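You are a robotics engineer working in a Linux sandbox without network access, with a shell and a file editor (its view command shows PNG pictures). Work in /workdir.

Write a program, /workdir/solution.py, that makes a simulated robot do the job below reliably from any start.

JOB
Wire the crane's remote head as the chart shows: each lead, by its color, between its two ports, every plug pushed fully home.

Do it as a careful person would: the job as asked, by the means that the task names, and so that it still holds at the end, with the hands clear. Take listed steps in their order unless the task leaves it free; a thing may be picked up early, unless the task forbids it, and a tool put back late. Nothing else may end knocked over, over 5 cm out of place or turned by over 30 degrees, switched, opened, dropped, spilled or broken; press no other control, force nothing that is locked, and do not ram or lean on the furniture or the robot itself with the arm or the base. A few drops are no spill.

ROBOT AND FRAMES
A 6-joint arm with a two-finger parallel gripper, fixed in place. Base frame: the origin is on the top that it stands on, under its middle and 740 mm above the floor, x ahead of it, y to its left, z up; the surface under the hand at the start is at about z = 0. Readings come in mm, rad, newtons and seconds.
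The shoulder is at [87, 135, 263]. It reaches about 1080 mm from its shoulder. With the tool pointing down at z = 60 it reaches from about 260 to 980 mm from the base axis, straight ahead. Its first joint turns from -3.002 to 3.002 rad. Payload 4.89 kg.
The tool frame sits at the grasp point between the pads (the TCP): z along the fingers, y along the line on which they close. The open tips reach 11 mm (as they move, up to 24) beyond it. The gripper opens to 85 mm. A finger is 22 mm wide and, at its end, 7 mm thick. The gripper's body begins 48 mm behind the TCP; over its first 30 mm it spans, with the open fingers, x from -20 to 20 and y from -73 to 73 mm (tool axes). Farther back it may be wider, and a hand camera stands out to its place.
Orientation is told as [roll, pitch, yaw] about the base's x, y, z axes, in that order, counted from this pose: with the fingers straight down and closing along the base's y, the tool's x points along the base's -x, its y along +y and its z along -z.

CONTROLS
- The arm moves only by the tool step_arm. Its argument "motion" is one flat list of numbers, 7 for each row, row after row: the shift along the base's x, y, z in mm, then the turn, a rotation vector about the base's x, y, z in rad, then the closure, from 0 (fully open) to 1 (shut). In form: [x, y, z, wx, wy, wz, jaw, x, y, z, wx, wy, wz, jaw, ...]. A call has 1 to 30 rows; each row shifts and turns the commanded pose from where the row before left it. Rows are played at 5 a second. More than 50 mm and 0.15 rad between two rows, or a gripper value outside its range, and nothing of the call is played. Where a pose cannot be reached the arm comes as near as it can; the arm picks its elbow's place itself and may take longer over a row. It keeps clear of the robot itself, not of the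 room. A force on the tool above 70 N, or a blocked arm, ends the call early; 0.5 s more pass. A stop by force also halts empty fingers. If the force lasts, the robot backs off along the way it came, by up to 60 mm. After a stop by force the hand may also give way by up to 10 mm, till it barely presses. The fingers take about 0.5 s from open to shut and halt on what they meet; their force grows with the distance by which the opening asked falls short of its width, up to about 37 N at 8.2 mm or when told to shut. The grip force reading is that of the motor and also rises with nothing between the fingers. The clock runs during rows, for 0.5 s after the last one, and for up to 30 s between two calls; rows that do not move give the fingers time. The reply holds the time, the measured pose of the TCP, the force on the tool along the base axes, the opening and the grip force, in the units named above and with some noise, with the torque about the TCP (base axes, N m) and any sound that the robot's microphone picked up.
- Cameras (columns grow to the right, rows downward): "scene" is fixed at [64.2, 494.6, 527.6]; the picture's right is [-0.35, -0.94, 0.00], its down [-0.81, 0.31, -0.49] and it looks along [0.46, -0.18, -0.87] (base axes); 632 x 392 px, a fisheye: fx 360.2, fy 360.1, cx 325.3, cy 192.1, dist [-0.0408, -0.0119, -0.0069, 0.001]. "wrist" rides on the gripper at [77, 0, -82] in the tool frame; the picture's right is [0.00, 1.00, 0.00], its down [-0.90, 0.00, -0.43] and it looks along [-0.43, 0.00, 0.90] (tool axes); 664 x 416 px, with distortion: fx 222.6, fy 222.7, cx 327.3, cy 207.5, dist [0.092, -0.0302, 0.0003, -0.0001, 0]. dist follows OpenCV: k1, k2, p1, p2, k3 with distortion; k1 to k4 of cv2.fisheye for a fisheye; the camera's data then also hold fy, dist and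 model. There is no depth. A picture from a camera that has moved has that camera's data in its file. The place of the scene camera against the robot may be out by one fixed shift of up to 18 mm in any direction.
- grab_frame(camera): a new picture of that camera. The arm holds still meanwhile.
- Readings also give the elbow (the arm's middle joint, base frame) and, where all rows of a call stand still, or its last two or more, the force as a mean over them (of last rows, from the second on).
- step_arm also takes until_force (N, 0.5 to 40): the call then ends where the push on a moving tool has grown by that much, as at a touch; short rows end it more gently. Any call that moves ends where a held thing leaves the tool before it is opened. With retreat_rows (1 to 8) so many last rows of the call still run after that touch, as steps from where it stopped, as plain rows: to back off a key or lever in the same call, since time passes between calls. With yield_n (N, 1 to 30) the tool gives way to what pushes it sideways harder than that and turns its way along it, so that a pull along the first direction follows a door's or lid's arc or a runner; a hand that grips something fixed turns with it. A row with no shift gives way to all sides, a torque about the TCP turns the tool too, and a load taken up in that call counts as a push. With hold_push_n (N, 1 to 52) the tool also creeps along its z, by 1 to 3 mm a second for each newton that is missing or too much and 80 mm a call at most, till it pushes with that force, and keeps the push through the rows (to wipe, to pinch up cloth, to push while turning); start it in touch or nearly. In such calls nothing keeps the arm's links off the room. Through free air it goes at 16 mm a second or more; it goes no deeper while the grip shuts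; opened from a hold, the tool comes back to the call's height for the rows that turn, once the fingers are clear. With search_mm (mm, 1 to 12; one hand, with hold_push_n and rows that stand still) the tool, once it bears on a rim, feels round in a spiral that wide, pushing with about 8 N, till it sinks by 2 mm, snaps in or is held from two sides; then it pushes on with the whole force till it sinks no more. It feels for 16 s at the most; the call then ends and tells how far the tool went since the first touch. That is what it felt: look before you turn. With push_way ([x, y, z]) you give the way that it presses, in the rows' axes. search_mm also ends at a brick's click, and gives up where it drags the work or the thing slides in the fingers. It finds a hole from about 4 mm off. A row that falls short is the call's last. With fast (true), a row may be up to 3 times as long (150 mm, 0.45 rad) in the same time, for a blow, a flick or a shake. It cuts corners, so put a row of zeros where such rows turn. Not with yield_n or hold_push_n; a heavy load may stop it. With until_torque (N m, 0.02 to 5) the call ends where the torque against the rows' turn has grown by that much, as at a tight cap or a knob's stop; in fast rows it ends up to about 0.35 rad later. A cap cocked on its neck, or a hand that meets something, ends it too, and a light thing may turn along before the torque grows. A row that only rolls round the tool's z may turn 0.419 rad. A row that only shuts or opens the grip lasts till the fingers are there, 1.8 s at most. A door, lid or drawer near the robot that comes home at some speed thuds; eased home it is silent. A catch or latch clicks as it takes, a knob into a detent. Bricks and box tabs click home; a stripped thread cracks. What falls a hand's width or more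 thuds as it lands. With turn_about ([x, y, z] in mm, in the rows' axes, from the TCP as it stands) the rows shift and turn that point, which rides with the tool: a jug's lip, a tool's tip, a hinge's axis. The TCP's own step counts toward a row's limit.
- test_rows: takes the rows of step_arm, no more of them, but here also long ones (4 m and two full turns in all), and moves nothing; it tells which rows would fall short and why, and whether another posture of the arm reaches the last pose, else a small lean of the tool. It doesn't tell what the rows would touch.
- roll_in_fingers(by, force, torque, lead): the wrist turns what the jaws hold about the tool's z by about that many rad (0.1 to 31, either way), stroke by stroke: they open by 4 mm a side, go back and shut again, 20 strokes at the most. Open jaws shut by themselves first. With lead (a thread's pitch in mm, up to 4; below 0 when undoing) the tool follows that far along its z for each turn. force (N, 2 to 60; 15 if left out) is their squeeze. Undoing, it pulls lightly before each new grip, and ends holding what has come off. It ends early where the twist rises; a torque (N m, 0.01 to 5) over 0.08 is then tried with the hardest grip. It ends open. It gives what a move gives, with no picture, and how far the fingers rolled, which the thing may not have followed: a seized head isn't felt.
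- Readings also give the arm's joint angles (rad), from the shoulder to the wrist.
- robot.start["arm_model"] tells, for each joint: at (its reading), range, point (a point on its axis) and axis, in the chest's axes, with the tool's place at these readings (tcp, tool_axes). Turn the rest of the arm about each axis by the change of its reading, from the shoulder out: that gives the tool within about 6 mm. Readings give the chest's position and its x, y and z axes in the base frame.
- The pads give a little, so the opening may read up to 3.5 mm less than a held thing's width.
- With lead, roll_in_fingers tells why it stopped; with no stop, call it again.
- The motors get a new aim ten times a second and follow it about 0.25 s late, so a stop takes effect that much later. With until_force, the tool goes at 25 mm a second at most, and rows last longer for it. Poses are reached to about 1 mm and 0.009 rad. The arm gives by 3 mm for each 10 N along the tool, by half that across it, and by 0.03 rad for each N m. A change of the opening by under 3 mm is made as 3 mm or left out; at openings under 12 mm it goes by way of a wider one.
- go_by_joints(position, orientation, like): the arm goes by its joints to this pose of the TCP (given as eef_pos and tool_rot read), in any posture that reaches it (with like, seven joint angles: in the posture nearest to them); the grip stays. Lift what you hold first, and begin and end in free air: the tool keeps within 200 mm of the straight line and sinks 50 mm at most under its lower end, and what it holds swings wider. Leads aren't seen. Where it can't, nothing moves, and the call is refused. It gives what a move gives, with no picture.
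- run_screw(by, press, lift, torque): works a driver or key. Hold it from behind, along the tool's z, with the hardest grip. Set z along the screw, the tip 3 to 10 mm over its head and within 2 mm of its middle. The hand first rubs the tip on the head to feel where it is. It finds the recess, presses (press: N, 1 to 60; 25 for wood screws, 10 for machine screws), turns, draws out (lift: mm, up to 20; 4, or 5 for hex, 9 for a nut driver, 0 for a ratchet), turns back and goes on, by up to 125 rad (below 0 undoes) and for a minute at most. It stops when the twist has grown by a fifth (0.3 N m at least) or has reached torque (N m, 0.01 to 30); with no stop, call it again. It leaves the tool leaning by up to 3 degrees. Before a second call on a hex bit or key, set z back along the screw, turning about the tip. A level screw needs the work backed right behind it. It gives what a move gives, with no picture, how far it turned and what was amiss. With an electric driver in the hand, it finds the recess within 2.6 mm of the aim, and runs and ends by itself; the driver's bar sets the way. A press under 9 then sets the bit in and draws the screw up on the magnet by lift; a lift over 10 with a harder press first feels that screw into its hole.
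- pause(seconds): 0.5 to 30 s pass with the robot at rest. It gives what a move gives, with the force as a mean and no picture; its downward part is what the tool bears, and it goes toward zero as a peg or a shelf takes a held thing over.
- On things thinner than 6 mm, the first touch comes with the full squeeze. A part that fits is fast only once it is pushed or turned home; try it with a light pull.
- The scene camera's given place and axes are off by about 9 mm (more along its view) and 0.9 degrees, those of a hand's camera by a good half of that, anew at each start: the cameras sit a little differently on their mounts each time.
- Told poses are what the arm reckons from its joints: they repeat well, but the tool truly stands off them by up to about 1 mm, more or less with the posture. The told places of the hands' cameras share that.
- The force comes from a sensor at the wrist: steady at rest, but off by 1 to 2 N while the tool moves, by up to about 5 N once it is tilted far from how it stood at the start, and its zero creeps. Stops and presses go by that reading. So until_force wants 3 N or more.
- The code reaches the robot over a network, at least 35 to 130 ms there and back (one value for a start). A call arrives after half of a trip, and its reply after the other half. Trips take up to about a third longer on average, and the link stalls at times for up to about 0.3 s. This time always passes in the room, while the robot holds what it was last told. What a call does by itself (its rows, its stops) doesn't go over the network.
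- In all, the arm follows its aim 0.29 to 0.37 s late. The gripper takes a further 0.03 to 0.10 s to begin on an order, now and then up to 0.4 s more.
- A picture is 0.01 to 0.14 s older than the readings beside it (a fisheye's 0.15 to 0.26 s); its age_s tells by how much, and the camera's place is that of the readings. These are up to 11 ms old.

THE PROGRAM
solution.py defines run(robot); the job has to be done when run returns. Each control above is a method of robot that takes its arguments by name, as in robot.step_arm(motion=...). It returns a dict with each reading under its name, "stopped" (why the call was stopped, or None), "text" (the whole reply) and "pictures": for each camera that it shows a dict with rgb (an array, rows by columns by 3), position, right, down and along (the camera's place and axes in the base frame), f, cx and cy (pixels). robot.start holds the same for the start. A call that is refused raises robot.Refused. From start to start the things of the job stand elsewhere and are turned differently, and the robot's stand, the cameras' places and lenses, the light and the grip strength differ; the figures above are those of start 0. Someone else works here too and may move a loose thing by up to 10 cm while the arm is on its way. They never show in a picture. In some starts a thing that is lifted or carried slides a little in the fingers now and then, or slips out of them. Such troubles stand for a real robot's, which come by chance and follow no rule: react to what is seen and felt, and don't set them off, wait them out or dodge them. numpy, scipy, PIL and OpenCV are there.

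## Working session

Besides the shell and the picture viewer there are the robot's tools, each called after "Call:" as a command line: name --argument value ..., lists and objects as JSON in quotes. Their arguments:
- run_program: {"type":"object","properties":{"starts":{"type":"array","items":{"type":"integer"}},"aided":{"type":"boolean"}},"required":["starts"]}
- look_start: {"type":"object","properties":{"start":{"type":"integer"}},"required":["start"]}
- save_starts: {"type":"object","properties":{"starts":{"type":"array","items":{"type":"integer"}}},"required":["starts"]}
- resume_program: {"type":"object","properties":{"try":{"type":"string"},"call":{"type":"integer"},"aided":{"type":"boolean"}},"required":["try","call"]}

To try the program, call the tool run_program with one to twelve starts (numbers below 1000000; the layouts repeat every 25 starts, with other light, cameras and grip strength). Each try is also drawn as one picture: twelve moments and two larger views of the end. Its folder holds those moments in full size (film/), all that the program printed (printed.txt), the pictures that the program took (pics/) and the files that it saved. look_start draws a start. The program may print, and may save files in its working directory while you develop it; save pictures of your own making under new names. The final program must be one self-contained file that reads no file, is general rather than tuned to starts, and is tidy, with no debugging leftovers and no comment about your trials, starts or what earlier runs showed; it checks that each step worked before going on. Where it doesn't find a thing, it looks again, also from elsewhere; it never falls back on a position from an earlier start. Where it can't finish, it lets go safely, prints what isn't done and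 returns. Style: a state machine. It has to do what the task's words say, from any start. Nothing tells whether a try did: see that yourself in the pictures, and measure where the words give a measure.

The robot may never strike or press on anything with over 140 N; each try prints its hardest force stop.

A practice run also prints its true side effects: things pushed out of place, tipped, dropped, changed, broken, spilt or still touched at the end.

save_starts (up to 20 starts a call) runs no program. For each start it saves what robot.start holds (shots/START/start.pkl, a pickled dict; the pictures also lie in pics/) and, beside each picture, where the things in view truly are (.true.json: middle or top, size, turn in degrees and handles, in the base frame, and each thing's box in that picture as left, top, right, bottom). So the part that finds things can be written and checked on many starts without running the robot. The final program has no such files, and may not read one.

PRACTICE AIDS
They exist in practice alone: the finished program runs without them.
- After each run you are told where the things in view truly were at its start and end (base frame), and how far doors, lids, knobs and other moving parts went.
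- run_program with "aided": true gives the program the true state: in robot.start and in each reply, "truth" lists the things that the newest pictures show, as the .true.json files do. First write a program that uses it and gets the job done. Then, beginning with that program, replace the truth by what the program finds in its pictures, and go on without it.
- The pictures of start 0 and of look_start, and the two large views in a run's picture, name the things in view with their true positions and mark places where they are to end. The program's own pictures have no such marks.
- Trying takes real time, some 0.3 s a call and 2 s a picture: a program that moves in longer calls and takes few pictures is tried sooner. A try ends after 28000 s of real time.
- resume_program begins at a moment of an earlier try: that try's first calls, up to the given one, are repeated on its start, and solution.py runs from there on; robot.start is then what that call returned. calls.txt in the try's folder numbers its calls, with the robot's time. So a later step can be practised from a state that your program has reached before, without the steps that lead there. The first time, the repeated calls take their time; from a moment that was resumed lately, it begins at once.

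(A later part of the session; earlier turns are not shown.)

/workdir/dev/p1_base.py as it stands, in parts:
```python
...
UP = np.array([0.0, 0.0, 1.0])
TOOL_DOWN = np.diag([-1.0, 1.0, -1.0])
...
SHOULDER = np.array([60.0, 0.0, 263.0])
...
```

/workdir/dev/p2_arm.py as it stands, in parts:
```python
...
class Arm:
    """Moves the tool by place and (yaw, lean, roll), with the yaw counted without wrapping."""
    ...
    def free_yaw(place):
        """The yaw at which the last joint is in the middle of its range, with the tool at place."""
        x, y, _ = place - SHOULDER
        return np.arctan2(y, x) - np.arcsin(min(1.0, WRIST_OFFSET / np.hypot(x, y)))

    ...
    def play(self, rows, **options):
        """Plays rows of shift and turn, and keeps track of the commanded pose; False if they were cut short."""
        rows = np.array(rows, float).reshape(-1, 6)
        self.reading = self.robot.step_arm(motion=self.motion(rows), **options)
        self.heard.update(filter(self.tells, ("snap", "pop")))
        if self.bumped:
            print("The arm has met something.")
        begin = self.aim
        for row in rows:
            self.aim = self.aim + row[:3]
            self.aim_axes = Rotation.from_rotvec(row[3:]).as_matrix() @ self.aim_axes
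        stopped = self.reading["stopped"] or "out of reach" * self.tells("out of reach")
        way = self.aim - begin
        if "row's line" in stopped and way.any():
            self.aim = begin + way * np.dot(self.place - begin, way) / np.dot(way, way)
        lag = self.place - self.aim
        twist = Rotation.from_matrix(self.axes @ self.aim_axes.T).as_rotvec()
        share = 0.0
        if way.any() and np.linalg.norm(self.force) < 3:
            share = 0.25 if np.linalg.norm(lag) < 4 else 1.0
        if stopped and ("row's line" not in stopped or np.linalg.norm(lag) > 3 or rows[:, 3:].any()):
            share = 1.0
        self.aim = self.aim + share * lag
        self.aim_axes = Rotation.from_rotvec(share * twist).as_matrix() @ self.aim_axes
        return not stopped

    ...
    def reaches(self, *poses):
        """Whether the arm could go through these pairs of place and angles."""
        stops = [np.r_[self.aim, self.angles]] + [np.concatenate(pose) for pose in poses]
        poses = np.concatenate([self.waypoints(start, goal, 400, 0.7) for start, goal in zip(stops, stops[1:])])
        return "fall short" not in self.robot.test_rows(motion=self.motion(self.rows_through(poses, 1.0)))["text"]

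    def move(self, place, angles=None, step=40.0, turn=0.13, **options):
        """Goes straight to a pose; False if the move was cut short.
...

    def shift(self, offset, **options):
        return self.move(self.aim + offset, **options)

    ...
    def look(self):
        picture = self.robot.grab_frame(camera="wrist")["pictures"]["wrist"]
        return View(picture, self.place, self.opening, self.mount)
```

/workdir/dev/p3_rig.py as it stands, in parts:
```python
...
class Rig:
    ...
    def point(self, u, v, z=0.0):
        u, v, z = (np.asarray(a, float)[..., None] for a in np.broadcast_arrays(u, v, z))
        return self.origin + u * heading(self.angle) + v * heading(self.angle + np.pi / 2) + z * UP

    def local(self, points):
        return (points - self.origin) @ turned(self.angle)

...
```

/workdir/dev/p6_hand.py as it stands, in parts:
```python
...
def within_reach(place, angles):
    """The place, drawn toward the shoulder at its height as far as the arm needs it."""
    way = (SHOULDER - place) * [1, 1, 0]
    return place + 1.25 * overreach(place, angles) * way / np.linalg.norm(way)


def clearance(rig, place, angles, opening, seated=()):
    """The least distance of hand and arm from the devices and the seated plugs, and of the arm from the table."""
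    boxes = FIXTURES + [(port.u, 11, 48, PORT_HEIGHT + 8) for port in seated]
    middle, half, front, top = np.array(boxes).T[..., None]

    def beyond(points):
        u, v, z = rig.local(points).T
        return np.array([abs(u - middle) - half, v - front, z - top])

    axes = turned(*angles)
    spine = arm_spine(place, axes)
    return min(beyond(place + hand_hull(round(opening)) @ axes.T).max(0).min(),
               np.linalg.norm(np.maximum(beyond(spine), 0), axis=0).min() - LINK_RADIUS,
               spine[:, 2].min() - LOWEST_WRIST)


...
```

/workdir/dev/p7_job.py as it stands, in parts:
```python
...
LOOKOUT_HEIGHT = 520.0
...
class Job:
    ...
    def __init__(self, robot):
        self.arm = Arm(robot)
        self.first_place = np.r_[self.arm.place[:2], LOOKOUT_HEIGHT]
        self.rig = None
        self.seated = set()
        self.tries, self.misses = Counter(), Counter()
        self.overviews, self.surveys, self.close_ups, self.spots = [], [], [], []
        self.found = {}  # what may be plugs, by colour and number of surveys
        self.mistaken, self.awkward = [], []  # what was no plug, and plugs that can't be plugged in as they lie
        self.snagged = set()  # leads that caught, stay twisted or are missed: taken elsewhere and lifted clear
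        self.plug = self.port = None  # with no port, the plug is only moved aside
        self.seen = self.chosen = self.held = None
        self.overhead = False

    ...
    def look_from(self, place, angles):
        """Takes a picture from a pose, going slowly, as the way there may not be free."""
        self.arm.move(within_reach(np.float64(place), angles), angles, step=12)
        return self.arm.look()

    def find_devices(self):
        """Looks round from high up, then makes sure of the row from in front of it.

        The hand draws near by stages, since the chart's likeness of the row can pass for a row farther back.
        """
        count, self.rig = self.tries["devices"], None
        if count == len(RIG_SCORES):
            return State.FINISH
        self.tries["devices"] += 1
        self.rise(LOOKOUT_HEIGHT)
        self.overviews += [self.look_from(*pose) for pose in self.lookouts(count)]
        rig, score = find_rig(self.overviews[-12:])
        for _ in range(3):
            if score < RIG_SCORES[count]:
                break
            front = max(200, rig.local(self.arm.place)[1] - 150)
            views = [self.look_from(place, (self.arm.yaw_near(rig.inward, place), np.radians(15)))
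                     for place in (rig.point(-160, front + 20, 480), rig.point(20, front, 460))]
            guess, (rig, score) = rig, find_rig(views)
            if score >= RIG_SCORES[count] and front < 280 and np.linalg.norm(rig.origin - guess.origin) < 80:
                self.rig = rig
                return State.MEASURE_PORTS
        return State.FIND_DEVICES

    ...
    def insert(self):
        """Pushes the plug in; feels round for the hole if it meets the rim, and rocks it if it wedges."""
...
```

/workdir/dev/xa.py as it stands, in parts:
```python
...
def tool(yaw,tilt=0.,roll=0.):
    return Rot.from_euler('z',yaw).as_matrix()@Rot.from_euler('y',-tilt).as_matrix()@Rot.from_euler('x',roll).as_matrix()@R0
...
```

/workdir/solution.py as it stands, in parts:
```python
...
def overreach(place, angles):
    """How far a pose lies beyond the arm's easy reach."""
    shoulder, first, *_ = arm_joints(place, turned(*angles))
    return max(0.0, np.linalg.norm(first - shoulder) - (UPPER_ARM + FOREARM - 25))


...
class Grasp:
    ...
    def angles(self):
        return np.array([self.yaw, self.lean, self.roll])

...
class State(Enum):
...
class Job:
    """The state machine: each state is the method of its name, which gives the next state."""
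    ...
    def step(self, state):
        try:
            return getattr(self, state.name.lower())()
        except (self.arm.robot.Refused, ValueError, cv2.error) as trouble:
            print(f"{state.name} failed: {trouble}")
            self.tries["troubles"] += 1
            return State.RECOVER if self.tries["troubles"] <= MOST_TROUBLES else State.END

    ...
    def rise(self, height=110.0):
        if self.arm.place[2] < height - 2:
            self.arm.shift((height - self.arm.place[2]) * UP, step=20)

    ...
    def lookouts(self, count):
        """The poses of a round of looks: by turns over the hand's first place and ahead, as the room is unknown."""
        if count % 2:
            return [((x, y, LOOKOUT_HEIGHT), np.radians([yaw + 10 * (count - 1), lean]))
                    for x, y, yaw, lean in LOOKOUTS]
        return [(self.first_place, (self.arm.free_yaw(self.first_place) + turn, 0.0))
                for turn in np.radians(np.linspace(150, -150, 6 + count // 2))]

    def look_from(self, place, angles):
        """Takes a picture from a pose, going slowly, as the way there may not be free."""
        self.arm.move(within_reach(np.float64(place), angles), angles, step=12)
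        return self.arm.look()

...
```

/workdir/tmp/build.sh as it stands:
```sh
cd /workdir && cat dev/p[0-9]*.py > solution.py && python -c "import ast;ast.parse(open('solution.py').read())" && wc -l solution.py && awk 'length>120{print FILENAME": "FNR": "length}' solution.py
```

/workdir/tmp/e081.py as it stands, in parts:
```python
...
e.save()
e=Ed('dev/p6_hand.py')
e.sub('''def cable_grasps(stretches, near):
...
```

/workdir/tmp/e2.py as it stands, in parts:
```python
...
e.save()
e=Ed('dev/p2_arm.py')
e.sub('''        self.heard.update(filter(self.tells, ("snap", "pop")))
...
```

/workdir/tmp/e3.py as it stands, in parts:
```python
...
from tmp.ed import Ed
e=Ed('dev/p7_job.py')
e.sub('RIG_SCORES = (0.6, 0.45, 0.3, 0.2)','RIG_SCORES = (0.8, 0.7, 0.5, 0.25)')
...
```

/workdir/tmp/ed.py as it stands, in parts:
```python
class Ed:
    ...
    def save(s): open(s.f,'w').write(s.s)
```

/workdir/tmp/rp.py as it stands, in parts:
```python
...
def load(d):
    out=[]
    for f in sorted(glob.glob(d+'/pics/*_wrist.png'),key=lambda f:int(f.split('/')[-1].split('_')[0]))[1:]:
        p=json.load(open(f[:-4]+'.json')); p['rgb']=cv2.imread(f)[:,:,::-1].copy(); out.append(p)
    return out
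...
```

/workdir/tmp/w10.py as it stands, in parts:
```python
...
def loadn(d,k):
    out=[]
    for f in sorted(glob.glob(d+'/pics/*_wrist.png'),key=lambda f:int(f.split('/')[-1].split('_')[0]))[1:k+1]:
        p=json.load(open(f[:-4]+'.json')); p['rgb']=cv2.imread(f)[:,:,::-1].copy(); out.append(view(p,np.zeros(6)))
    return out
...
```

View /workdir/tmp/g.png

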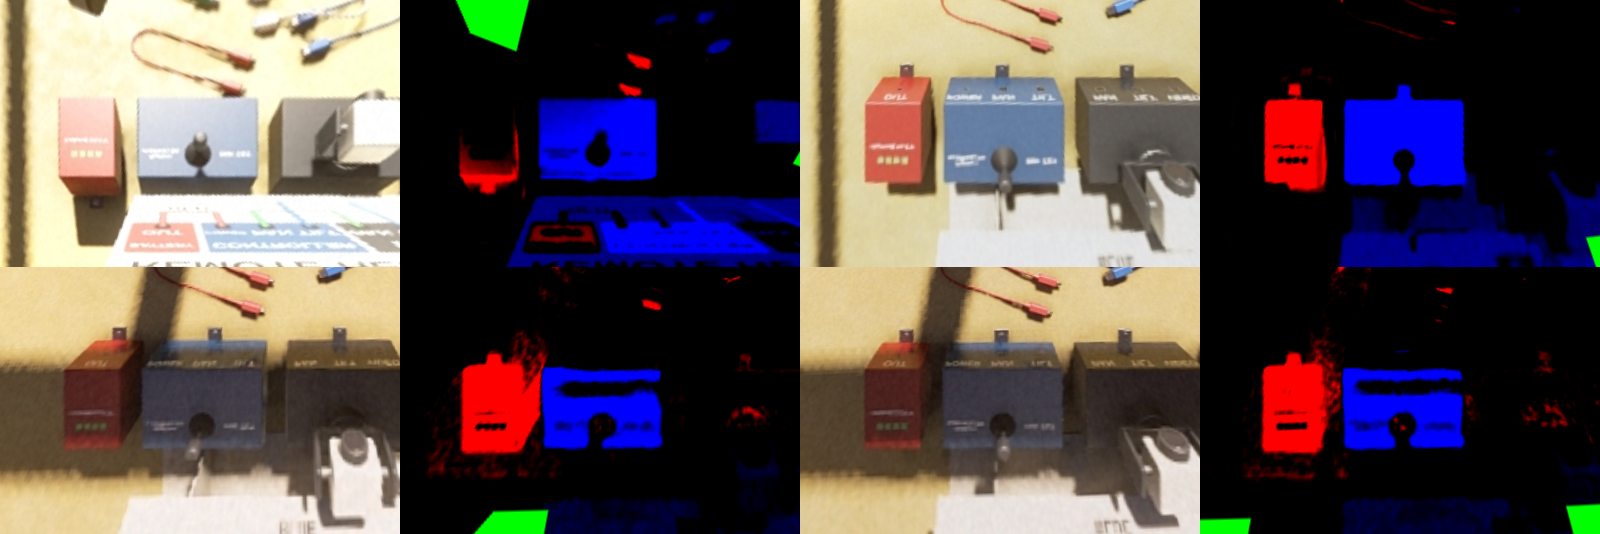

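```bash
cd /workdir && python - <<'E'
import sys; sys.path.insert(0,'/workdir')
from tmp.w10 import *
np.set_printoptions(suppress=True,precision=0)
n=351
V=loadn('runs/089_start%d'%n,22); rig=Rig(*R[n%25])
for i,v in enumerate(V): print(i,rig.local(v.tcp),v.tcp,np.degrees(Rotation.from_matrix(v.tool@TOOL_DOWN).as_euler('ZYX')))
E
tr '\n' ';' < runs/089_start351/calls.txt | sed 's/step_arm/S/g;s/grab_frame/G/g'
```

```text
0 [  27. -271.  509.] [-141. -717.  508.] [25. -0.  0.]
1 [  27. -271.  508.] [-141. -717.  508.] [24. -0.  0.]
2 [  27. -271.  509.] [-141. -717.  508.] [24. -0.  0.]
3 [  27. -271.  509.] [-141. -717.  508.] [24. -0.  0.]
4 [  27. -271.  509.] [-141. -717.  508.] [24. -0.  0.]
5 [  27. -271.  509.] [-141. -717.  508.] [24. -0.  0.]
6 [  21. -267.  520.] [-137. -711.  520.] [23. -0.  0.]
7 [  21. -267.  520.] [-137. -711.  520.] [23. -0.  0.]
8 [  21. -267.  520.] [-137. -711.  520.] [23. -0.  0.]
9 [  21. -267.  520.] [-137. -711.  520.] [23. -0.  0.]
10 [  21. -267.  520.] [-137. -711.  520.] [23. -0.  0.]
11 [  21. -267.  520.] [-137. -711.  520.] [23. -0.  0.]
12 [  21. -267.  520.] [-137. -711.  520.] [23. -0.  0.]
13 [  21. -267.  520.] [-137. -711.  520.] [23. -0.  0.]
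14 [  21. -267.  520.] [-137. -710.  520.] [22. -0.  0.]
15 [  21. -267.  520.] [-137. -710.  520.] [22. -0.  0.]
16 [  21. -267.  520.] [-137. -710.  520.] [22. -0.  0.]
17 [  21. -267.  520.] [-137. -710.  520.] [22. -0.  0.]
18 [  21. -267.  520.] [-137. -710.  520.] [22. -0.  0.]
19 [  5. 178. 460.] [ 308. -695.  460.] [174. -15.   0.]
20 [ 91. 133. 140.] [ 263. -781.  140.] [174. -50.   0.]
21 [-88. 151. 140.] [ 281. -602.  140.] [174. -50.   0.]
1 1.8 s S;2 3.7 s S;3 3.8 s G;4 4.8 s S;5 4.9 s G;6 5.9 s S;7 6.0 s G;8 7.0 s S;9 7.0 s G;10 8.0 s S;11 8.1 s G;12 9.1 s S;13 9.2 s G;14 11.5 s S;15 12.4 s S;16 12.5 s G;17 13.5 s S;18 13.6 s G;19 14.6 s S;20 14.6 s G;21 15.6 s S;22 15.7 s G;23 16.7 s S;24 16.8 s G;25 19.0 s S;26 19.1 s G;27 20.0 s S;28 20.1 s G;29 21.1 s S;30 21.2 s G;31 22.2 s S;32 22.3 s G;33 23.3 s S;34 23.3 s G;35 24.3 s S;36 24.4 s G;37 25.4 s S;38 25.5 s G;39 27.9 s S;40 28.2 s G;41 34.8 s S;42 37.8 s S;43 38.0 s G;44 41.9 s S;45 41.9 s G;46 43.9 s S;47 44.0 s G;48 46.0 s S;49 46.0 s G;50 48.3 s S;51 48.4 s G;52 51.6 s S;53 51.7 s G;54 55.1 s S;55 55.2 s G;56 58.8 s S;57 58.8 s G;58 62.2 s S;59 62.3 s G;60 65.5 s S;61 65.5 s G;62 68.7 s S;63 68.8 s G;
```

```bash
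cd /workdir && cat dev/p[0-9]*.py > solution.py; cat >> solution.py <<'E'


def run(robot):
    job = Job(robot); arm = job.arm
    print(robot.start["eef_pos"], robot.start["joint angles"], arm.angles, overreach(arm.place, arm.angles), overreach(job.first_place, arm.angles))
    def show():
        print([l for l in arm.reading["text"].split("\n") if not l.startswith(("time","contact","moment","grip","chest"))], arm.aim.round(1), arm.angles.round(2))
    job.rise(520); show()
    for pose in job.lookouts(0)[:3] + job.lookouts(1)[:2]:
        job.look_from(*pose); show()
E
```

```text
(no output)
```

Call:
run_program --starts '[351]'

```text
start 351: the program ran to its end; ended at 8 s after 11 calls; force stops 0; side effects: none; picture: runs/090_start351/film.png
truly, at the start (base frame, mm): red lead middle [246.0, -721.0, 3.0]; red plug middle [238.0, -606.0, 7.0], turned 17.0 degrees; red plug middle [188.0, -622.0, 7.0], turned 17.0 degrees; green lead middle [394.0, -791.0, 3.0]; green plug middle [392.0, -659.0, 7.0], turned 12.0 degrees; green plug middle [341.0, -670.0, 7.0], turned 12.0 degrees; blue lead middle [323.0, -379.0, 3.0]; blue plug middle [301.0, -508.0, 7.0], turned 159.0 degrees; blue plug middle [253.0, -490.0, 7.0], turned 159.0 degrees; white lead middle [335.0, -470.0, 10.0]; white plug middle [349.0, -583.0, 7.0], turned 169.0 degrees; white plug middle [298.0, -573.0, 7.0], turned 169.0 degrees; wiring chart middle [-119.0, -570.0, 183.0], turned 90.0 degrees
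truly, at the end (base frame, mm): red lead middle [246.0, -721.0, 3.0]; red plug middle [238.0, -606.0, 7.0], turned 17.0 degrees; red plug middle [188.0, -622.0, 7.0], turned 17.0 degrees; green lead middle [394.0, -791.0, 3.0]; green plug middle [392.0, -659.0, 7.0], turned 12.0 degrees; green plug middle [341.0, -670.0, 7.0], turned 12.0 degrees; blue lead middle [323.0, -379.0, 3.0]; blue plug middle [301.0, -508.0, 7.0], turned 159.0 degrees; blue plug middle [253.0, -490.0, 7.0], turned 159.0 degrees; white lead middle [335.0, -470.0, 10.0]; white plug middle [349.0, -583.0, 7.0], turned 169.0 degrees; white plug middle [298.0, -573.0, 7.0], turned 169.0 degrees; wiring chart middle [-119.0, -570.0, 183.0], turned 90.0 degrees
405, 1.571, -2.014] [ 0. -0.  0.] 0.0 50.10956089037393
['eef_pos: [-153.0, -759.8, 479.4]', 'tool_rot: [-0.004, 0.002, 0.0]', 'joint angles: [-2.014, 0.965, 0.0, 0.021, 0.991, 1.571, -2.016]', 'elbow: [-84.1, -319.0, 505.1]', 'out of reach, approached as far as the arm can: row 5 (row 5: joint 3 at its end (1 is at the shoulder); short by 5.0 mm and 0.0 rad)', "joints allow a turn about the tool's z of: [5.061, -1.047]"] [-153.  -759.8  479.4] [ 0. -0. -0.]
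['eef_pos: [-140.8, -716.5, 508.3]', 'tool_rot: [0.002, -0.005, 0.438]', 'joint angles: [-2.026, 0.714, 0.0, 0.417, 1.126, 1.569, -2.464]', 'elbow: [-56.0, -253.0, 584.1]', "out of reach, approached as far as the arm can: row 6 (row 6: the arm would meet the robot's body; short by 10.0 mm and 0.087 rad)", "joints allow a turn about the tool's z of: [5.411, -0.524]"] [-140.8 -716.5  508.3] [0.44 0.01 0.  ]
['eef_pos: [-140.7, -716.5, 508.2]', 'tool_rot: [0.002, -0.005, 0.421]', 'joint angles: [-2.026, 0.714, 0.0, 0.417, 1.126, 1.569, -2.445]', 'elbow: [-56.0, -253.0, 584.1]', "out of reach, approached as far as the arm can: row 1 (row 1: the arm would meet the robot's body; short by 3.0 mm and 0.105 rad)", "joints allow a turn about the tool's z of: [5.411, -0.524]"] [-140.7 -716.5  508.2] [0.42 0.   0.  ]
['eef_pos: [-140.8, -716.5, 508.2]', 'tool_rot: [0.002, -0.005, 0.412]', 'joint angles: [-2.026, 0.714, 0.0, 0.417, 1.127, 1.569, -2.436]', 'elbow: [-56.0, -253.0, 584.1]', "out of reach, approached as far as the arm can: row 1 (row 1: the arm would meet the robot's body; short by 1.0 mm and 0.122 rad)", "joints allow a turn about the tool's z of: [0.0, -0.524]"] [-140.8 -716.5  508.2] [0.41 0.   0.  ]
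['eef_pos: [-140.7, -716.5, 508.2]', 'tool_rot: [0.002, -0.005, 0.412]', 'joint angles: [-2.026, 0.714, 0.0, 0.417, 1.127, 1.569, -2.436]', 'elbow: [-56.0, -253.0, 584.1]', "out of reach, approached as far as the arm can: row 1 (row 1: the arm would meet the robot's body; short by 12.0 mm and 0.035 rad)", "joints allow a turn about the tool's z of: [0.0, -0.524]"] [-140.7 -716.5  508.2] [0.41 0.   0.  ]
['eef_pos: [-140.8, -716.5, 508.2]', 'tool_rot: [0.002, -0.005, 0.412]', 'joint angles: [-2.026, 0.714, 0.0, 0.417, 1.127, 1.569, -2.436]', 'elbow: [-56.0, -253.0, 584.1]', "out of reach, approached as far as the arm can: row 1 (row 1: the arm would meet the robot's body; short by 12.0 mm and 0.017 rad)", "joints allow a turn about the tool's z of: [0.0, -0.524]"] [-140.8 -716.5  508.2] [0.41 0.   0.  ]
```

```bash
cd /workdir && cat > tmp/e4.py <<'E'
import sys; sys.path.insert(0,'/workdir')
from tmp.ed import Ed
e=Ed('dev/p7_job.py')
e.sub('''        self.first_place = np.r_[self.arm.place[:2], LOOKOUT_HEIGHT]
''','''        self.first_place = raised(self.arm.place, self.arm.angles, LOOKOUT_HEIGHT)
''')
e.sub('''        self.arm.move(within_reach(np.float64(place), angles), angles, step=12)
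''','''        self.arm.sweep(within_reach(np.float64(place), angles), angles, step=12)
''')
e.sub('''        self.rise(LOOKOUT_HEIGHT)
''','''        self.rise(raised(self.arm.place, self.arm.angles, LOOKOUT_HEIGHT)[2])
''')
e.sub('''for place in (rig.point(-160, front + 20, 480), rig.point(20, front, 460))]''','''for place in rig.point([-260, -120, 20], front, [480, 480, 460])]''')
e.save()
e=Ed('dev/p6_hand.py')
e.sub('''def clearance(''','''def raised(place, angles, height):
    """The place, raised toward a height as far as the arm easily reaches."""
    while place[2] < height and not overreach(place + 5 * UP, angles):
        place = place + 5 * UP
    return place


def clearance(''')
e.save()
e=Ed('dev/p2_arm.py')
e.sub('''    def shift(self, offset''','''    def sweep(self, place, angles, **options):
        """Goes to a pose on a curve round the shoulder, which keeps the elbow from swinging back at the stand."""
        start, goal = np.r_[self.aim, self.angles], np.r_[place, angles, 0.0]
        here, there = (complex(*(end[:2] - SHOULDER[:2])) for end in (start, goal))
        for share in np.linspace(0, 1, 2 + int(abs(np.angle(there / here)) / 0.25))[1:]:
            pose, spot = start + share * (goal - start), here * (there / here) ** share
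            if not self.move(np.r_[SHOULDER[:2] + [spot.real, spot.imag], pose[2]], pose[3:], **options):
                break

    def shift(self, offset''')
e.save()
E
python tmp/e4.py && sh tmp/build.sh && python tmp/unused.py; python - <<'E'
import sys; sys.path.insert(0,'/workdir')
from tmp.w10 import *
S=pickle.load(open('tmp/starts.pkl','rb'))
rows=[(round(np.degrees(Arm.free_yaw(p))),n,p.round().tolist(),round(raised(p,(0,0,0),520)[2])) for n,p in S.items()]
rows.sort(); print(*rows[:9],sep='\n'); print(*sorted(rows,key=lambda r:r[3])[:5],sep='\n')
print(*[r for r in rows if r[1]%25 in (0,2,4,5,20,21)][:3],sep='\n'); print(*[r for r in rows if r[1]%25 in (3,6,18,24)][:2],sep='\n');print(rows[-2:])
E
```

```text
1836 solution.py
(-115, 351, [-154.0, -761.0, 394.0], 424)
(-114, 309, [-23.0, -521.0, 360.0], 525)
(-114, 609, [-7.0, -488.0, 394.0], 524)
(-113, 10, [-13.0, -525.0, 388.0], 523)
(-113, 109, [0.0, -481.0, 306.0], 521)
(-113, 301, [-119.0, -766.0, 399.0], 434)
(-112, 134, [16.0, -461.0, 339.0], 524)
(-112, 519, [-6.0, -525.0, 383.0], 523)
(-111, 176, [-10.0, -551.0, 372.0], 522)
(-115, 351, [-154.0, -761.0, 394.0], 424)
(-113, 301, [-119.0, -766.0, 399.0], 434)
(-110, 372, [-73.0, -773.0, 397.0], 437)
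(-101, 364, [95.0, -514.0, 385.0], 520)
(-95, 362, [139.0, -577.0, 295.0], 520)
(-23, 202, [570.0, -69.0, 383.0], 523)
(-22, 46, [558.0, -57.0, 393.0], 523)
(-20, 27, [641.0, -65.0, 330.0], 520)
(-80, 256, [276.0, -457.0, 390.0], 520)
(-76, 149, [311.0, -457.0, 401.0], 521)
[(67, 370, [159.0, 580.0, 326.0], 521), (68, 345, [110.0, 479.0, 345.0], 520)]
```

```bash
cd /workdir && cat dev/p[0-9]*.py > solution.py; cat > tmp/short.txt <<'E'


def run(robot):
    job, state = Job(robot), State.FIND_DEVICES
    real, play = find_rig, job.arm.play
    def logged(views):
        rig, score = real(views)
        print(len(views), round(score, 2), rig and (rig.origin.round()[:2].tolist(), round(np.degrees(rig.angle))), end=" | ")
        return rig, score
    def played(*a, **k):
        ok = play(*a, **k)
        if not ok:
            print(state.name, job.arm.place.round(), [l[40:120] for l in job.arm.reading["text"].split("\n") if l.startswith(("out of", "stopped"))])
        return ok
    globals()["find_rig"] = logged
    job.arm.play = played
    if FORCE:
        globals()["RIG_SCORES"] = (2, 2, 2, 0.25)
    while state in (State.FIND_DEVICES, State.MEASURE_PORTS):
        state = job.step(state)
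    print(state, job.rig and job.rig.origin.round(1))
E
cat tmp/short.txt >> solution.py; echo "FORCE = True" >> solution.py
```

```text
(no output)
```

Call:
run_program --starts '[351,309,609,109,202,256,345]'

```text
start 351: the program ran to its end; ended at 198 s after 100 calls; force stops 0; side effects: none; picture: runs/091_start351/film.png
truly, at the start (base frame, mm): red lead middle [246.0, -721.0, 3.0]; red plug middle [238.0, -606.0, 7.0], turned 17.0 degrees; red plug middle [188.0, -622.0, 7.0], turned 17.0 degrees; green lead middle [394.0, -791.0, 3.0]; green plug middle [392.0, -659.0, 7.0], turned 12.0 degrees; green plug middle [341.0, -670.0, 7.0], turned 12.0 degrees; blue lead middle [323.0, -379.0, 3.0]; blue plug middle [301.0, -508.0, 7.0], turned 159.0 degrees; blue plug middle [253.0, -490.0, 7.0], turned 159.0 degrees; white lead middle [335.0, -470.0, 10.0]; white plug middle [349.0, -583.0, 7.0], turned 169.0 degrees; white plug middle [298.0, -573.0, 7.0], turned 169.0 degrees; wiring chart middle [-119.0, -570.0, 183.0], turned 90.0 degrees
truly, at the end (base frame, mm): red lead middle [246.0, -721.0, 3.0]; red plug middle [238.0, -606.0, 7.0], turned 17.0 degrees; red plug middle [188.0, -622.0, 7.0], turned 17.0 degrees; green lead middle [394.0, -791.0, 3.0]; white plug middle [349.0, -583.0, 7.0], turned 169.0 degrees; white plug middle [298.0, -573.0, 7.0], turned 169.0 degrees; wiring chart middle [-119.0, -570.0, 183.0], turned 90.0 degrees
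6 0.89 ([131.0, -696.0], -96) | 11 1.15 ([131.0, -696.0], -96) | 12 1.15 ([131.0, -696.0], -96) | 12 1.12 ([131.0, -696.0], -96) | 3 1.19 ([130.0, -687.0], -92) | MEASURE_PORTS [ 258. -642.  121.] ['rm can: row 13 (row 13: joint 6 at its end (1 is at the shoulder); short by 7.0 ']
State.SURVEY [ 1.304e+02 -6.898e+02 -1.000e-01]

start 309: the program ran to its end; ended at 181 s after 96 calls; force stops 0; side effects: none; picture: runs/091_start309/film.png
truly, at the start (base frame, mm): red lead middle [259.0, -840.0, 12.0]; red plug middle [317.0, -756.0, 6.0], turned -37.0 degrees; red plug middle [276.0, -724.0, 6.0], turned -37.0 degrees; green lead middle [370.0, -769.0, 3.0]; green plug middle [462.0, -676.0, 7.0], turned -33.0 degrees; green plug middle [419.0, -647.0, 7.0], turned -33.0 degrees; blue lead middle [396.0, -440.0, 3.0]; blue plug middle [335.0, -504.0, 7.0], turned 170.0 degrees; blue plug middle [284.0, -495.0, 7.0], turned 170.0 degrees; white lead middle [359.0, -318.0, 3.0]; white plug middle [358.0, -433.0, 6.0], turned 166.0 degrees; white plug middle [308.0, -421.0, 6.0], turned 166.0 degrees; wiring chart middle [-19.0, -570.0, 183.0], turned 90.0 degrees
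truly, at the end (base frame, mm): red lead middle [259.0, -840.0, 12.0]; red plug middle [317.0, -756.0, 6.0], turned -37.0 degrees; red plug middle [276.0, -724.0, 6.0], turned -37.0 degrees; green lead middle [370.0, -769.0, 3.0]; blue lead middle [396.0, -440.0, 3.0]; blue plug middle [284.0, -495.0, 7.0], turned 170.0 degrees; white lead middle [359.0, -318.0, 3.0]; white plug middle [308.0, -421.0, 6.0], turned 166.0 degrees; wiring chart middle [-19.0, -570.0, 183.0], turned 90.0 degrees
6 1.03 ([230.0, -682.0], -92) | 11 0.95 ([230.0, -682.0], -92) | 12 0.9 ([230.0, -682.0], -92) | 12 0.91 ([230.0, -682.0], -92) | 3 1.15 ([245.0, -682.0], -92) | MEASURE_PORTS [ 382. -752.  150.] ['rm can: row 9 (row 9: joint 3 at its end (1 is at the shoulder); short by 10.0 m']
MEASURE_PORTS [ 354. -635.  119.] ['rm can: row 12 (row 12: joint 6 at its end (1 is at the shoulder); short by 9.0 ']
State.SURVEY [ 231.  -689.3    0. ]

start 609: the program ran to its end; ended at 177 s after 97 calls; force stops 0; side effects: none; picture: runs/091_start609/film.png
truly, at the start (base frame, mm): red lead middle [259.0, -840.0, 12.0]; red plug middle [317.0, -756.0, 6.0], turned -37.0 degrees; red plug middle [276.0, -724.0, 6.0], turned -37.0 degrees; green lead middle [370.0, -769.0, 3.0]; green plug middle [462.0, -676.0, 7.0], turned -33.0 degrees; green plug middle [419.0, -647.0, 7.0], turned -33.0 degrees; blue lead middle [396.0, -440.0, 3.0]; blue plug middle [335.0, -504.0, 7.0], turned 170.0 degrees; blue plug middle [284.0, -495.0, 7.0], turned 170.0 degrees; white lead middle [359.0, -318.0, 3.0]; white plug middle [358.0, -433.0, 6.0], turned 166.0 degrees; white plug middle [308.0, -421.0, 6.0], turned 166.0 degrees; wiring chart middle [-19.0, -570.0,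 183.0], turned 90.0 degrees
truly, at the end (base frame, mm): red lead middle [259.0, -840.0, 12.0]; red plug middle [317.0, -756.0, 6.0], turned -37.0 degrees; red plug middle [276.0, -724.0, 6.0], turned -37.0 degrees; green lead middle [370.0, -769.0, 3.0]; white lead middle [359.0, -318.0, 3.0]; wiring chart middle [-19.0, -570.0, 183.0], turned 90.0 degrees
6 1.07 ([230.0, -687.0], -92) | 11 1.0 ([230.0, -687.0], -92) | 12 0.97 ([230.0, -687.0], -92) | 12 0.93 ([230.0, -687.0], -92) | 3 0.92 ([235.0, -687.0], -92) | MEASURE_PORTS [ 347. -642.  119.] ['rm can: row 12 (row 12: joint 6 at its end (1 is at the shoulder); short by 8.0 ']
State.SURVEY [ 2.308e+02 -6.904e+02 -4.000e-01]

start 109: the program ran to its end; ended at 170 s after 96 calls; force stops 0; side effects: none; picture: runs/091_start109/film.png
truly, at the start (base frame, mm): red lead middle [259.0, -841.0, 12.0]; red plug middle [317.0, -756.0, 6.0], turned -37.0 degrees; red plug middle [276.0, -725.0, 6.0], turned -37.0 degrees; green lead middle [370.0, -770.0, 3.0]; green plug middle [462.0, -676.0, 7.0], turned -33.0 degrees; green plug middle [419.0, -647.0, 7.0], turned -33.0 degrees; blue lead middle [396.0, -440.0, 3.0]; blue plug middle [335.0, -504.0, 7.0], turned 170.0 degrees; blue plug middle [284.0, -495.0, 7.0], turned 170.0 degrees; white lead middle [359.0, -318.0, 3.0]; white plug middle [358.0, -433.0, 6.0], turned 166.0 degrees; white plug middle [308.0, -421.0, 6.0], turned 166.0 degrees; wiring chart middle [-19.0, -570.0, 183.0], turned 90.0 degrees
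truly, at the end (base frame, mm): red lead middle [259.0, -841.0, 12.0]; red plug middle [317.0, -756.0, 6.0], turned -37.0 degrees; red plug middle [276.0, -725.0, 6.0], turned -37.0 degrees; green lead middle [370.0, -770.0, 3.0]; blue plug middle [284.0, -495.0, 7.0], turned 170.0 degrees; white lead middle [359.0, -318.0, 3.0]; white plug middle [308.0, -421.0, 6.0], turned 166.0 degrees; wiring chart middle [-19.0, -570.0, 183.0], turned 90.0 degrees
6 1.13 ([225.0, -687.0], -92) | 11 1.01 ([230.0, -687.0], -92) | 12 1.0 ([230.0, -687.0], -92) | 12 0.98 ([230.0, -687.0], -92) | 3 1.12 ([230.0, -687.0], -92) | MEASURE_PORTS [ 338. -636.  120.] ['rm can: row 12 (row 12: joint 6 at its end (1 is at the shoulder); short by 8.0 ']
State.SURVEY [ 229.4 -690.4    0. ]

start 202: the program ran to its end; ended at 123 s after 77 calls; force stops 0; side effects: none; picture: runs/091_start202/film.png
truly, at the start (base frame, mm): red lead middle [760.0, 303.0, 4.0]; red plug middle [663.0, 363.0, 7.0], turned 72.0 degrees; red plug middle [645.0, 313.0, 7.0], turned 71.0 degrees; green lead middle [649.0, 358.0, 3.0]; green plug middle [538.0, 429.0, 7.0], turned 69.0 degrees; green plug middle [520.0, 380.0, 7.0], turned 69.0 degrees; blue lead middle [312.0, 393.0, 4.0]; blue plug middle [427.0, 451.0, 7.0], turned -77.0 degrees; blue plug middle [445.0, 402.0, 7.0], turned -73.0 degrees; white lead middle [270.0, 358.0, 4.0]; white plug middle [382.0, 320.0, 7.0], turned -117.0 degrees; white plug middle [352.0, 281.0, 7.0], turned -120.0 degrees; wiring chart middle [520.0, -18.0, 183.0], turned -180.0 degrees
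truly, at the end (base frame, mm): red lead middle [760.0, 303.0, 4.0]; red plug middle [663.0, 363.0, 7.0], turned 72.0 degrees; red plug middle [645.0, 313.0, 7.0], turned 71.0 degrees; green lead middle [649.0, 358.0, 3.0]; green plug middle [538.0, 429.0, 7.0], turned 69.0 degrees; green plug middle [520.0, 380.0, 7.0], turned 69.0 degrees; blue lead middle [312.0, 393.0, 4.0]; blue plug middle [427.0, 451.0, 7.0], turned -77.0 degrees; blue plug middle [445.0, 402.0, 7.0], turned -73.0 degrees; white lead middle [270.0, 358.0, 4.0]; white plug middle [382.0, 320.0, 7.0], turned -117.0 degrees; white plug middle [352.0, 281.0, 7.0], turned -120.0 degrees; wiring chart middle [520.0, -18.0, 183.0], turned -180.0 degrees
6 1.02 ([639.0, 231.0], -4) | 11 1.02 ([635.0, 239.0], 0) | 12 1.01 ([635.0, 239.0], 0) | 12 0.99 ([635.0, 234.0], 0) | 3 1.18 ([645.0, 239.0], 0) | MEASURE_PORTS [585. 339. 120.] ['rm can: row 11 (row 11: joint 6 at its end (1 is at the shoulder); short by 9.0 ']
State.SURVEY [6.398e+02 2.304e+02 1.000e-01]

start 256: the program ran to its end; ended at 155 s after 87 calls; force stops 0; side effects: none; picture: runs/091_start256/film.png
truly, at the start (base frame, mm): red lead middle [823.0, -366.0, 3.0]; red plug middle [720.0, -315.0, 7.0], turned 77.0 degrees; red plug middle [708.0, -365.0, 7.0], turned 77.0 degrees; green lead middle [603.0, -272.0, 3.0]; green plug middle [565.0, -152.0, 7.0], turned 20.0 degrees; green plug middle [516.0, -170.0, 7.0], turned 20.0 degrees; blue lead middle [547.0, 113.0, 3.0]; blue plug middle [612.0, -1.0, 7.0], turned -162.0 degrees; blue plug middle [563.0, -17.0, 7.0], turned -162.0 degrees; white lead middle [411.0, 11.0, 3.0]; white plug middle [507.0, -53.0, 7.0], turned -137.0 degrees;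 white plug middle [469.0, -88.0, 7.0], turned -137.0 degrees; wiring chart middle [319.0, -416.0, 183.0], turned 135.0 degrees
truly, at the end (base frame, mm): red lead middle [823.0, -366.0, 3.0]; red plug middle [720.0, -315.0, 7.0], turned 77.0 degrees; red plug middle [708.0, -365.0, 7.0], turned 77.0 degrees; green lead middle [603.0, -272.0, 3.0]; green plug middle [565.0, -152.0, 7.0], turned 20.0 degrees; green plug middle [516.0, -170.0, 7.0], turned 20.0 degrees; blue lead middle [547.0, 113.0, 3.0]; blue plug middle [612.0, -1.0, 7.0], turned -162.0 degrees; blue plug middle [563.0, -17.0, 7.0], turned -162.0 degrees; white lead middle [411.0, 11.0, 3.0]; white plug middle [507.0, -53.0, 7.0], turned -137.0 degrees; white plug middle [469.0, -88.0, 7.0], turned -137.0 degrees; wiring chart middle [319.0, -416.0, 183.0], turned 135.0 degrees
6 0.97 ([577.0, -327.0], -48) | 11 0.91 ([582.0, -327.0], -48) | 12 0.91 ([573.0, -325.0], -44) | 12 0.91 ([582.0, -327.0], -48) | 3 1.2 ([573.0, -325.0], -44) | MEASURE_PORTS [ 628. -208.  120.] ['rm can: row 12 (row 12: joint 6 at its end (1 is at the shoulder); short by 7.0 ']
State.SURVEY [ 5.793e+02 -3.256e+02  1.000e-01]

start 345: the program ran to its end; ended at 162 s after 92 calls; force stops 0; side effects: none; picture: runs/091_start345/film.png
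truly, at the start (base frame, mm): red lead middle [682.0, 269.0, 5.0]; red plug middle [587.0, 322.0, 7.0], turned 65.0 degrees; red plug middle [565.0, 275.0, 7.0], turned 65.0 degrees; green lead middle [816.0, 358.0, 3.0]; green plug middle [704.0, 427.0, 7.0], turned 70.0 degrees; green plug middle [686.0, 379.0, 7.0], turned 70.0 degrees; blue lead middle [330.0, 379.0, 4.0]; blue plug middle [444.0, 436.0, 7.0], turned -83.0 degrees; blue plug middle [465.0, 387.0, 7.0], turned -79.0 degrees; white lead middle [372.0, 352.0, 3.0]; white plug middle [486.0, 333.0, 7.0], turned -113.0 degrees; white plug middle [465.0, 285.0, 7.0], turned -113.0 degrees
truly, at the end (base frame, mm): red lead middle [682.0, 269.0, 5.0]; red plug middle [587.0, 322.0, 7.0], turned 65.0 degrees; red plug middle [565.0, 275.0, 7.0], turned 65.0 degrees; green lead middle [816.0, 358.0, 3.0]; green plug middle [704.0, 427.0, 7.0], turned 70.0 degrees; green plug middle [686.0, 379.0, 7.0], turned 70.0 degrees; blue lead middle [330.0, 379.0, 4.0]; blue plug middle [444.0, 436.0, 7.0], turned -83.0 degrees; blue plug middle [465.0, 387.0, 7.0], turned -79.0 degrees; white lead middle [372.0, 352.0, 3.0]; wiring chart middle [605.0, -14.0, 183.0], turned 178.0 degrees
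6 1.08 ([645.0, 229.0], 0) | 11 1.08 ([650.0, 229.0], 0) | 12 1.09 ([645.0, 229.0], 0) | 12 1.09 ([645.0, 229.0], 0) | 3 1.09 ([640.0, 229.0], 0) | MEASURE_PORTS [584. 342. 122.] ['rm can: row 11 (row 11: joint 6 at its end (1 is at the shoulder); short by 10.0']
State.SURVEY [640.4 230.2  -0. ]
```

```bash
cd /workdir && sh tmp/build.sh && python tmp/unused.py; cp solution.py old/sol_092.py; mkdir -p old/dev092 && cp dev/p*.py old/dev092/; tail -8 solution.py
```

```text
1836 solution.py


def run(robot):
    job, state = Job(robot), State.FIND_DEVICES
    while state is not State.END:
        state = job.step(state)
    missing = [f"{port.colour} plug in {port}" for port in PORTS if port not in job.seated]
    print("Not done: " + ", ".join(missing) if missing else "All eight plugs are home.")
```

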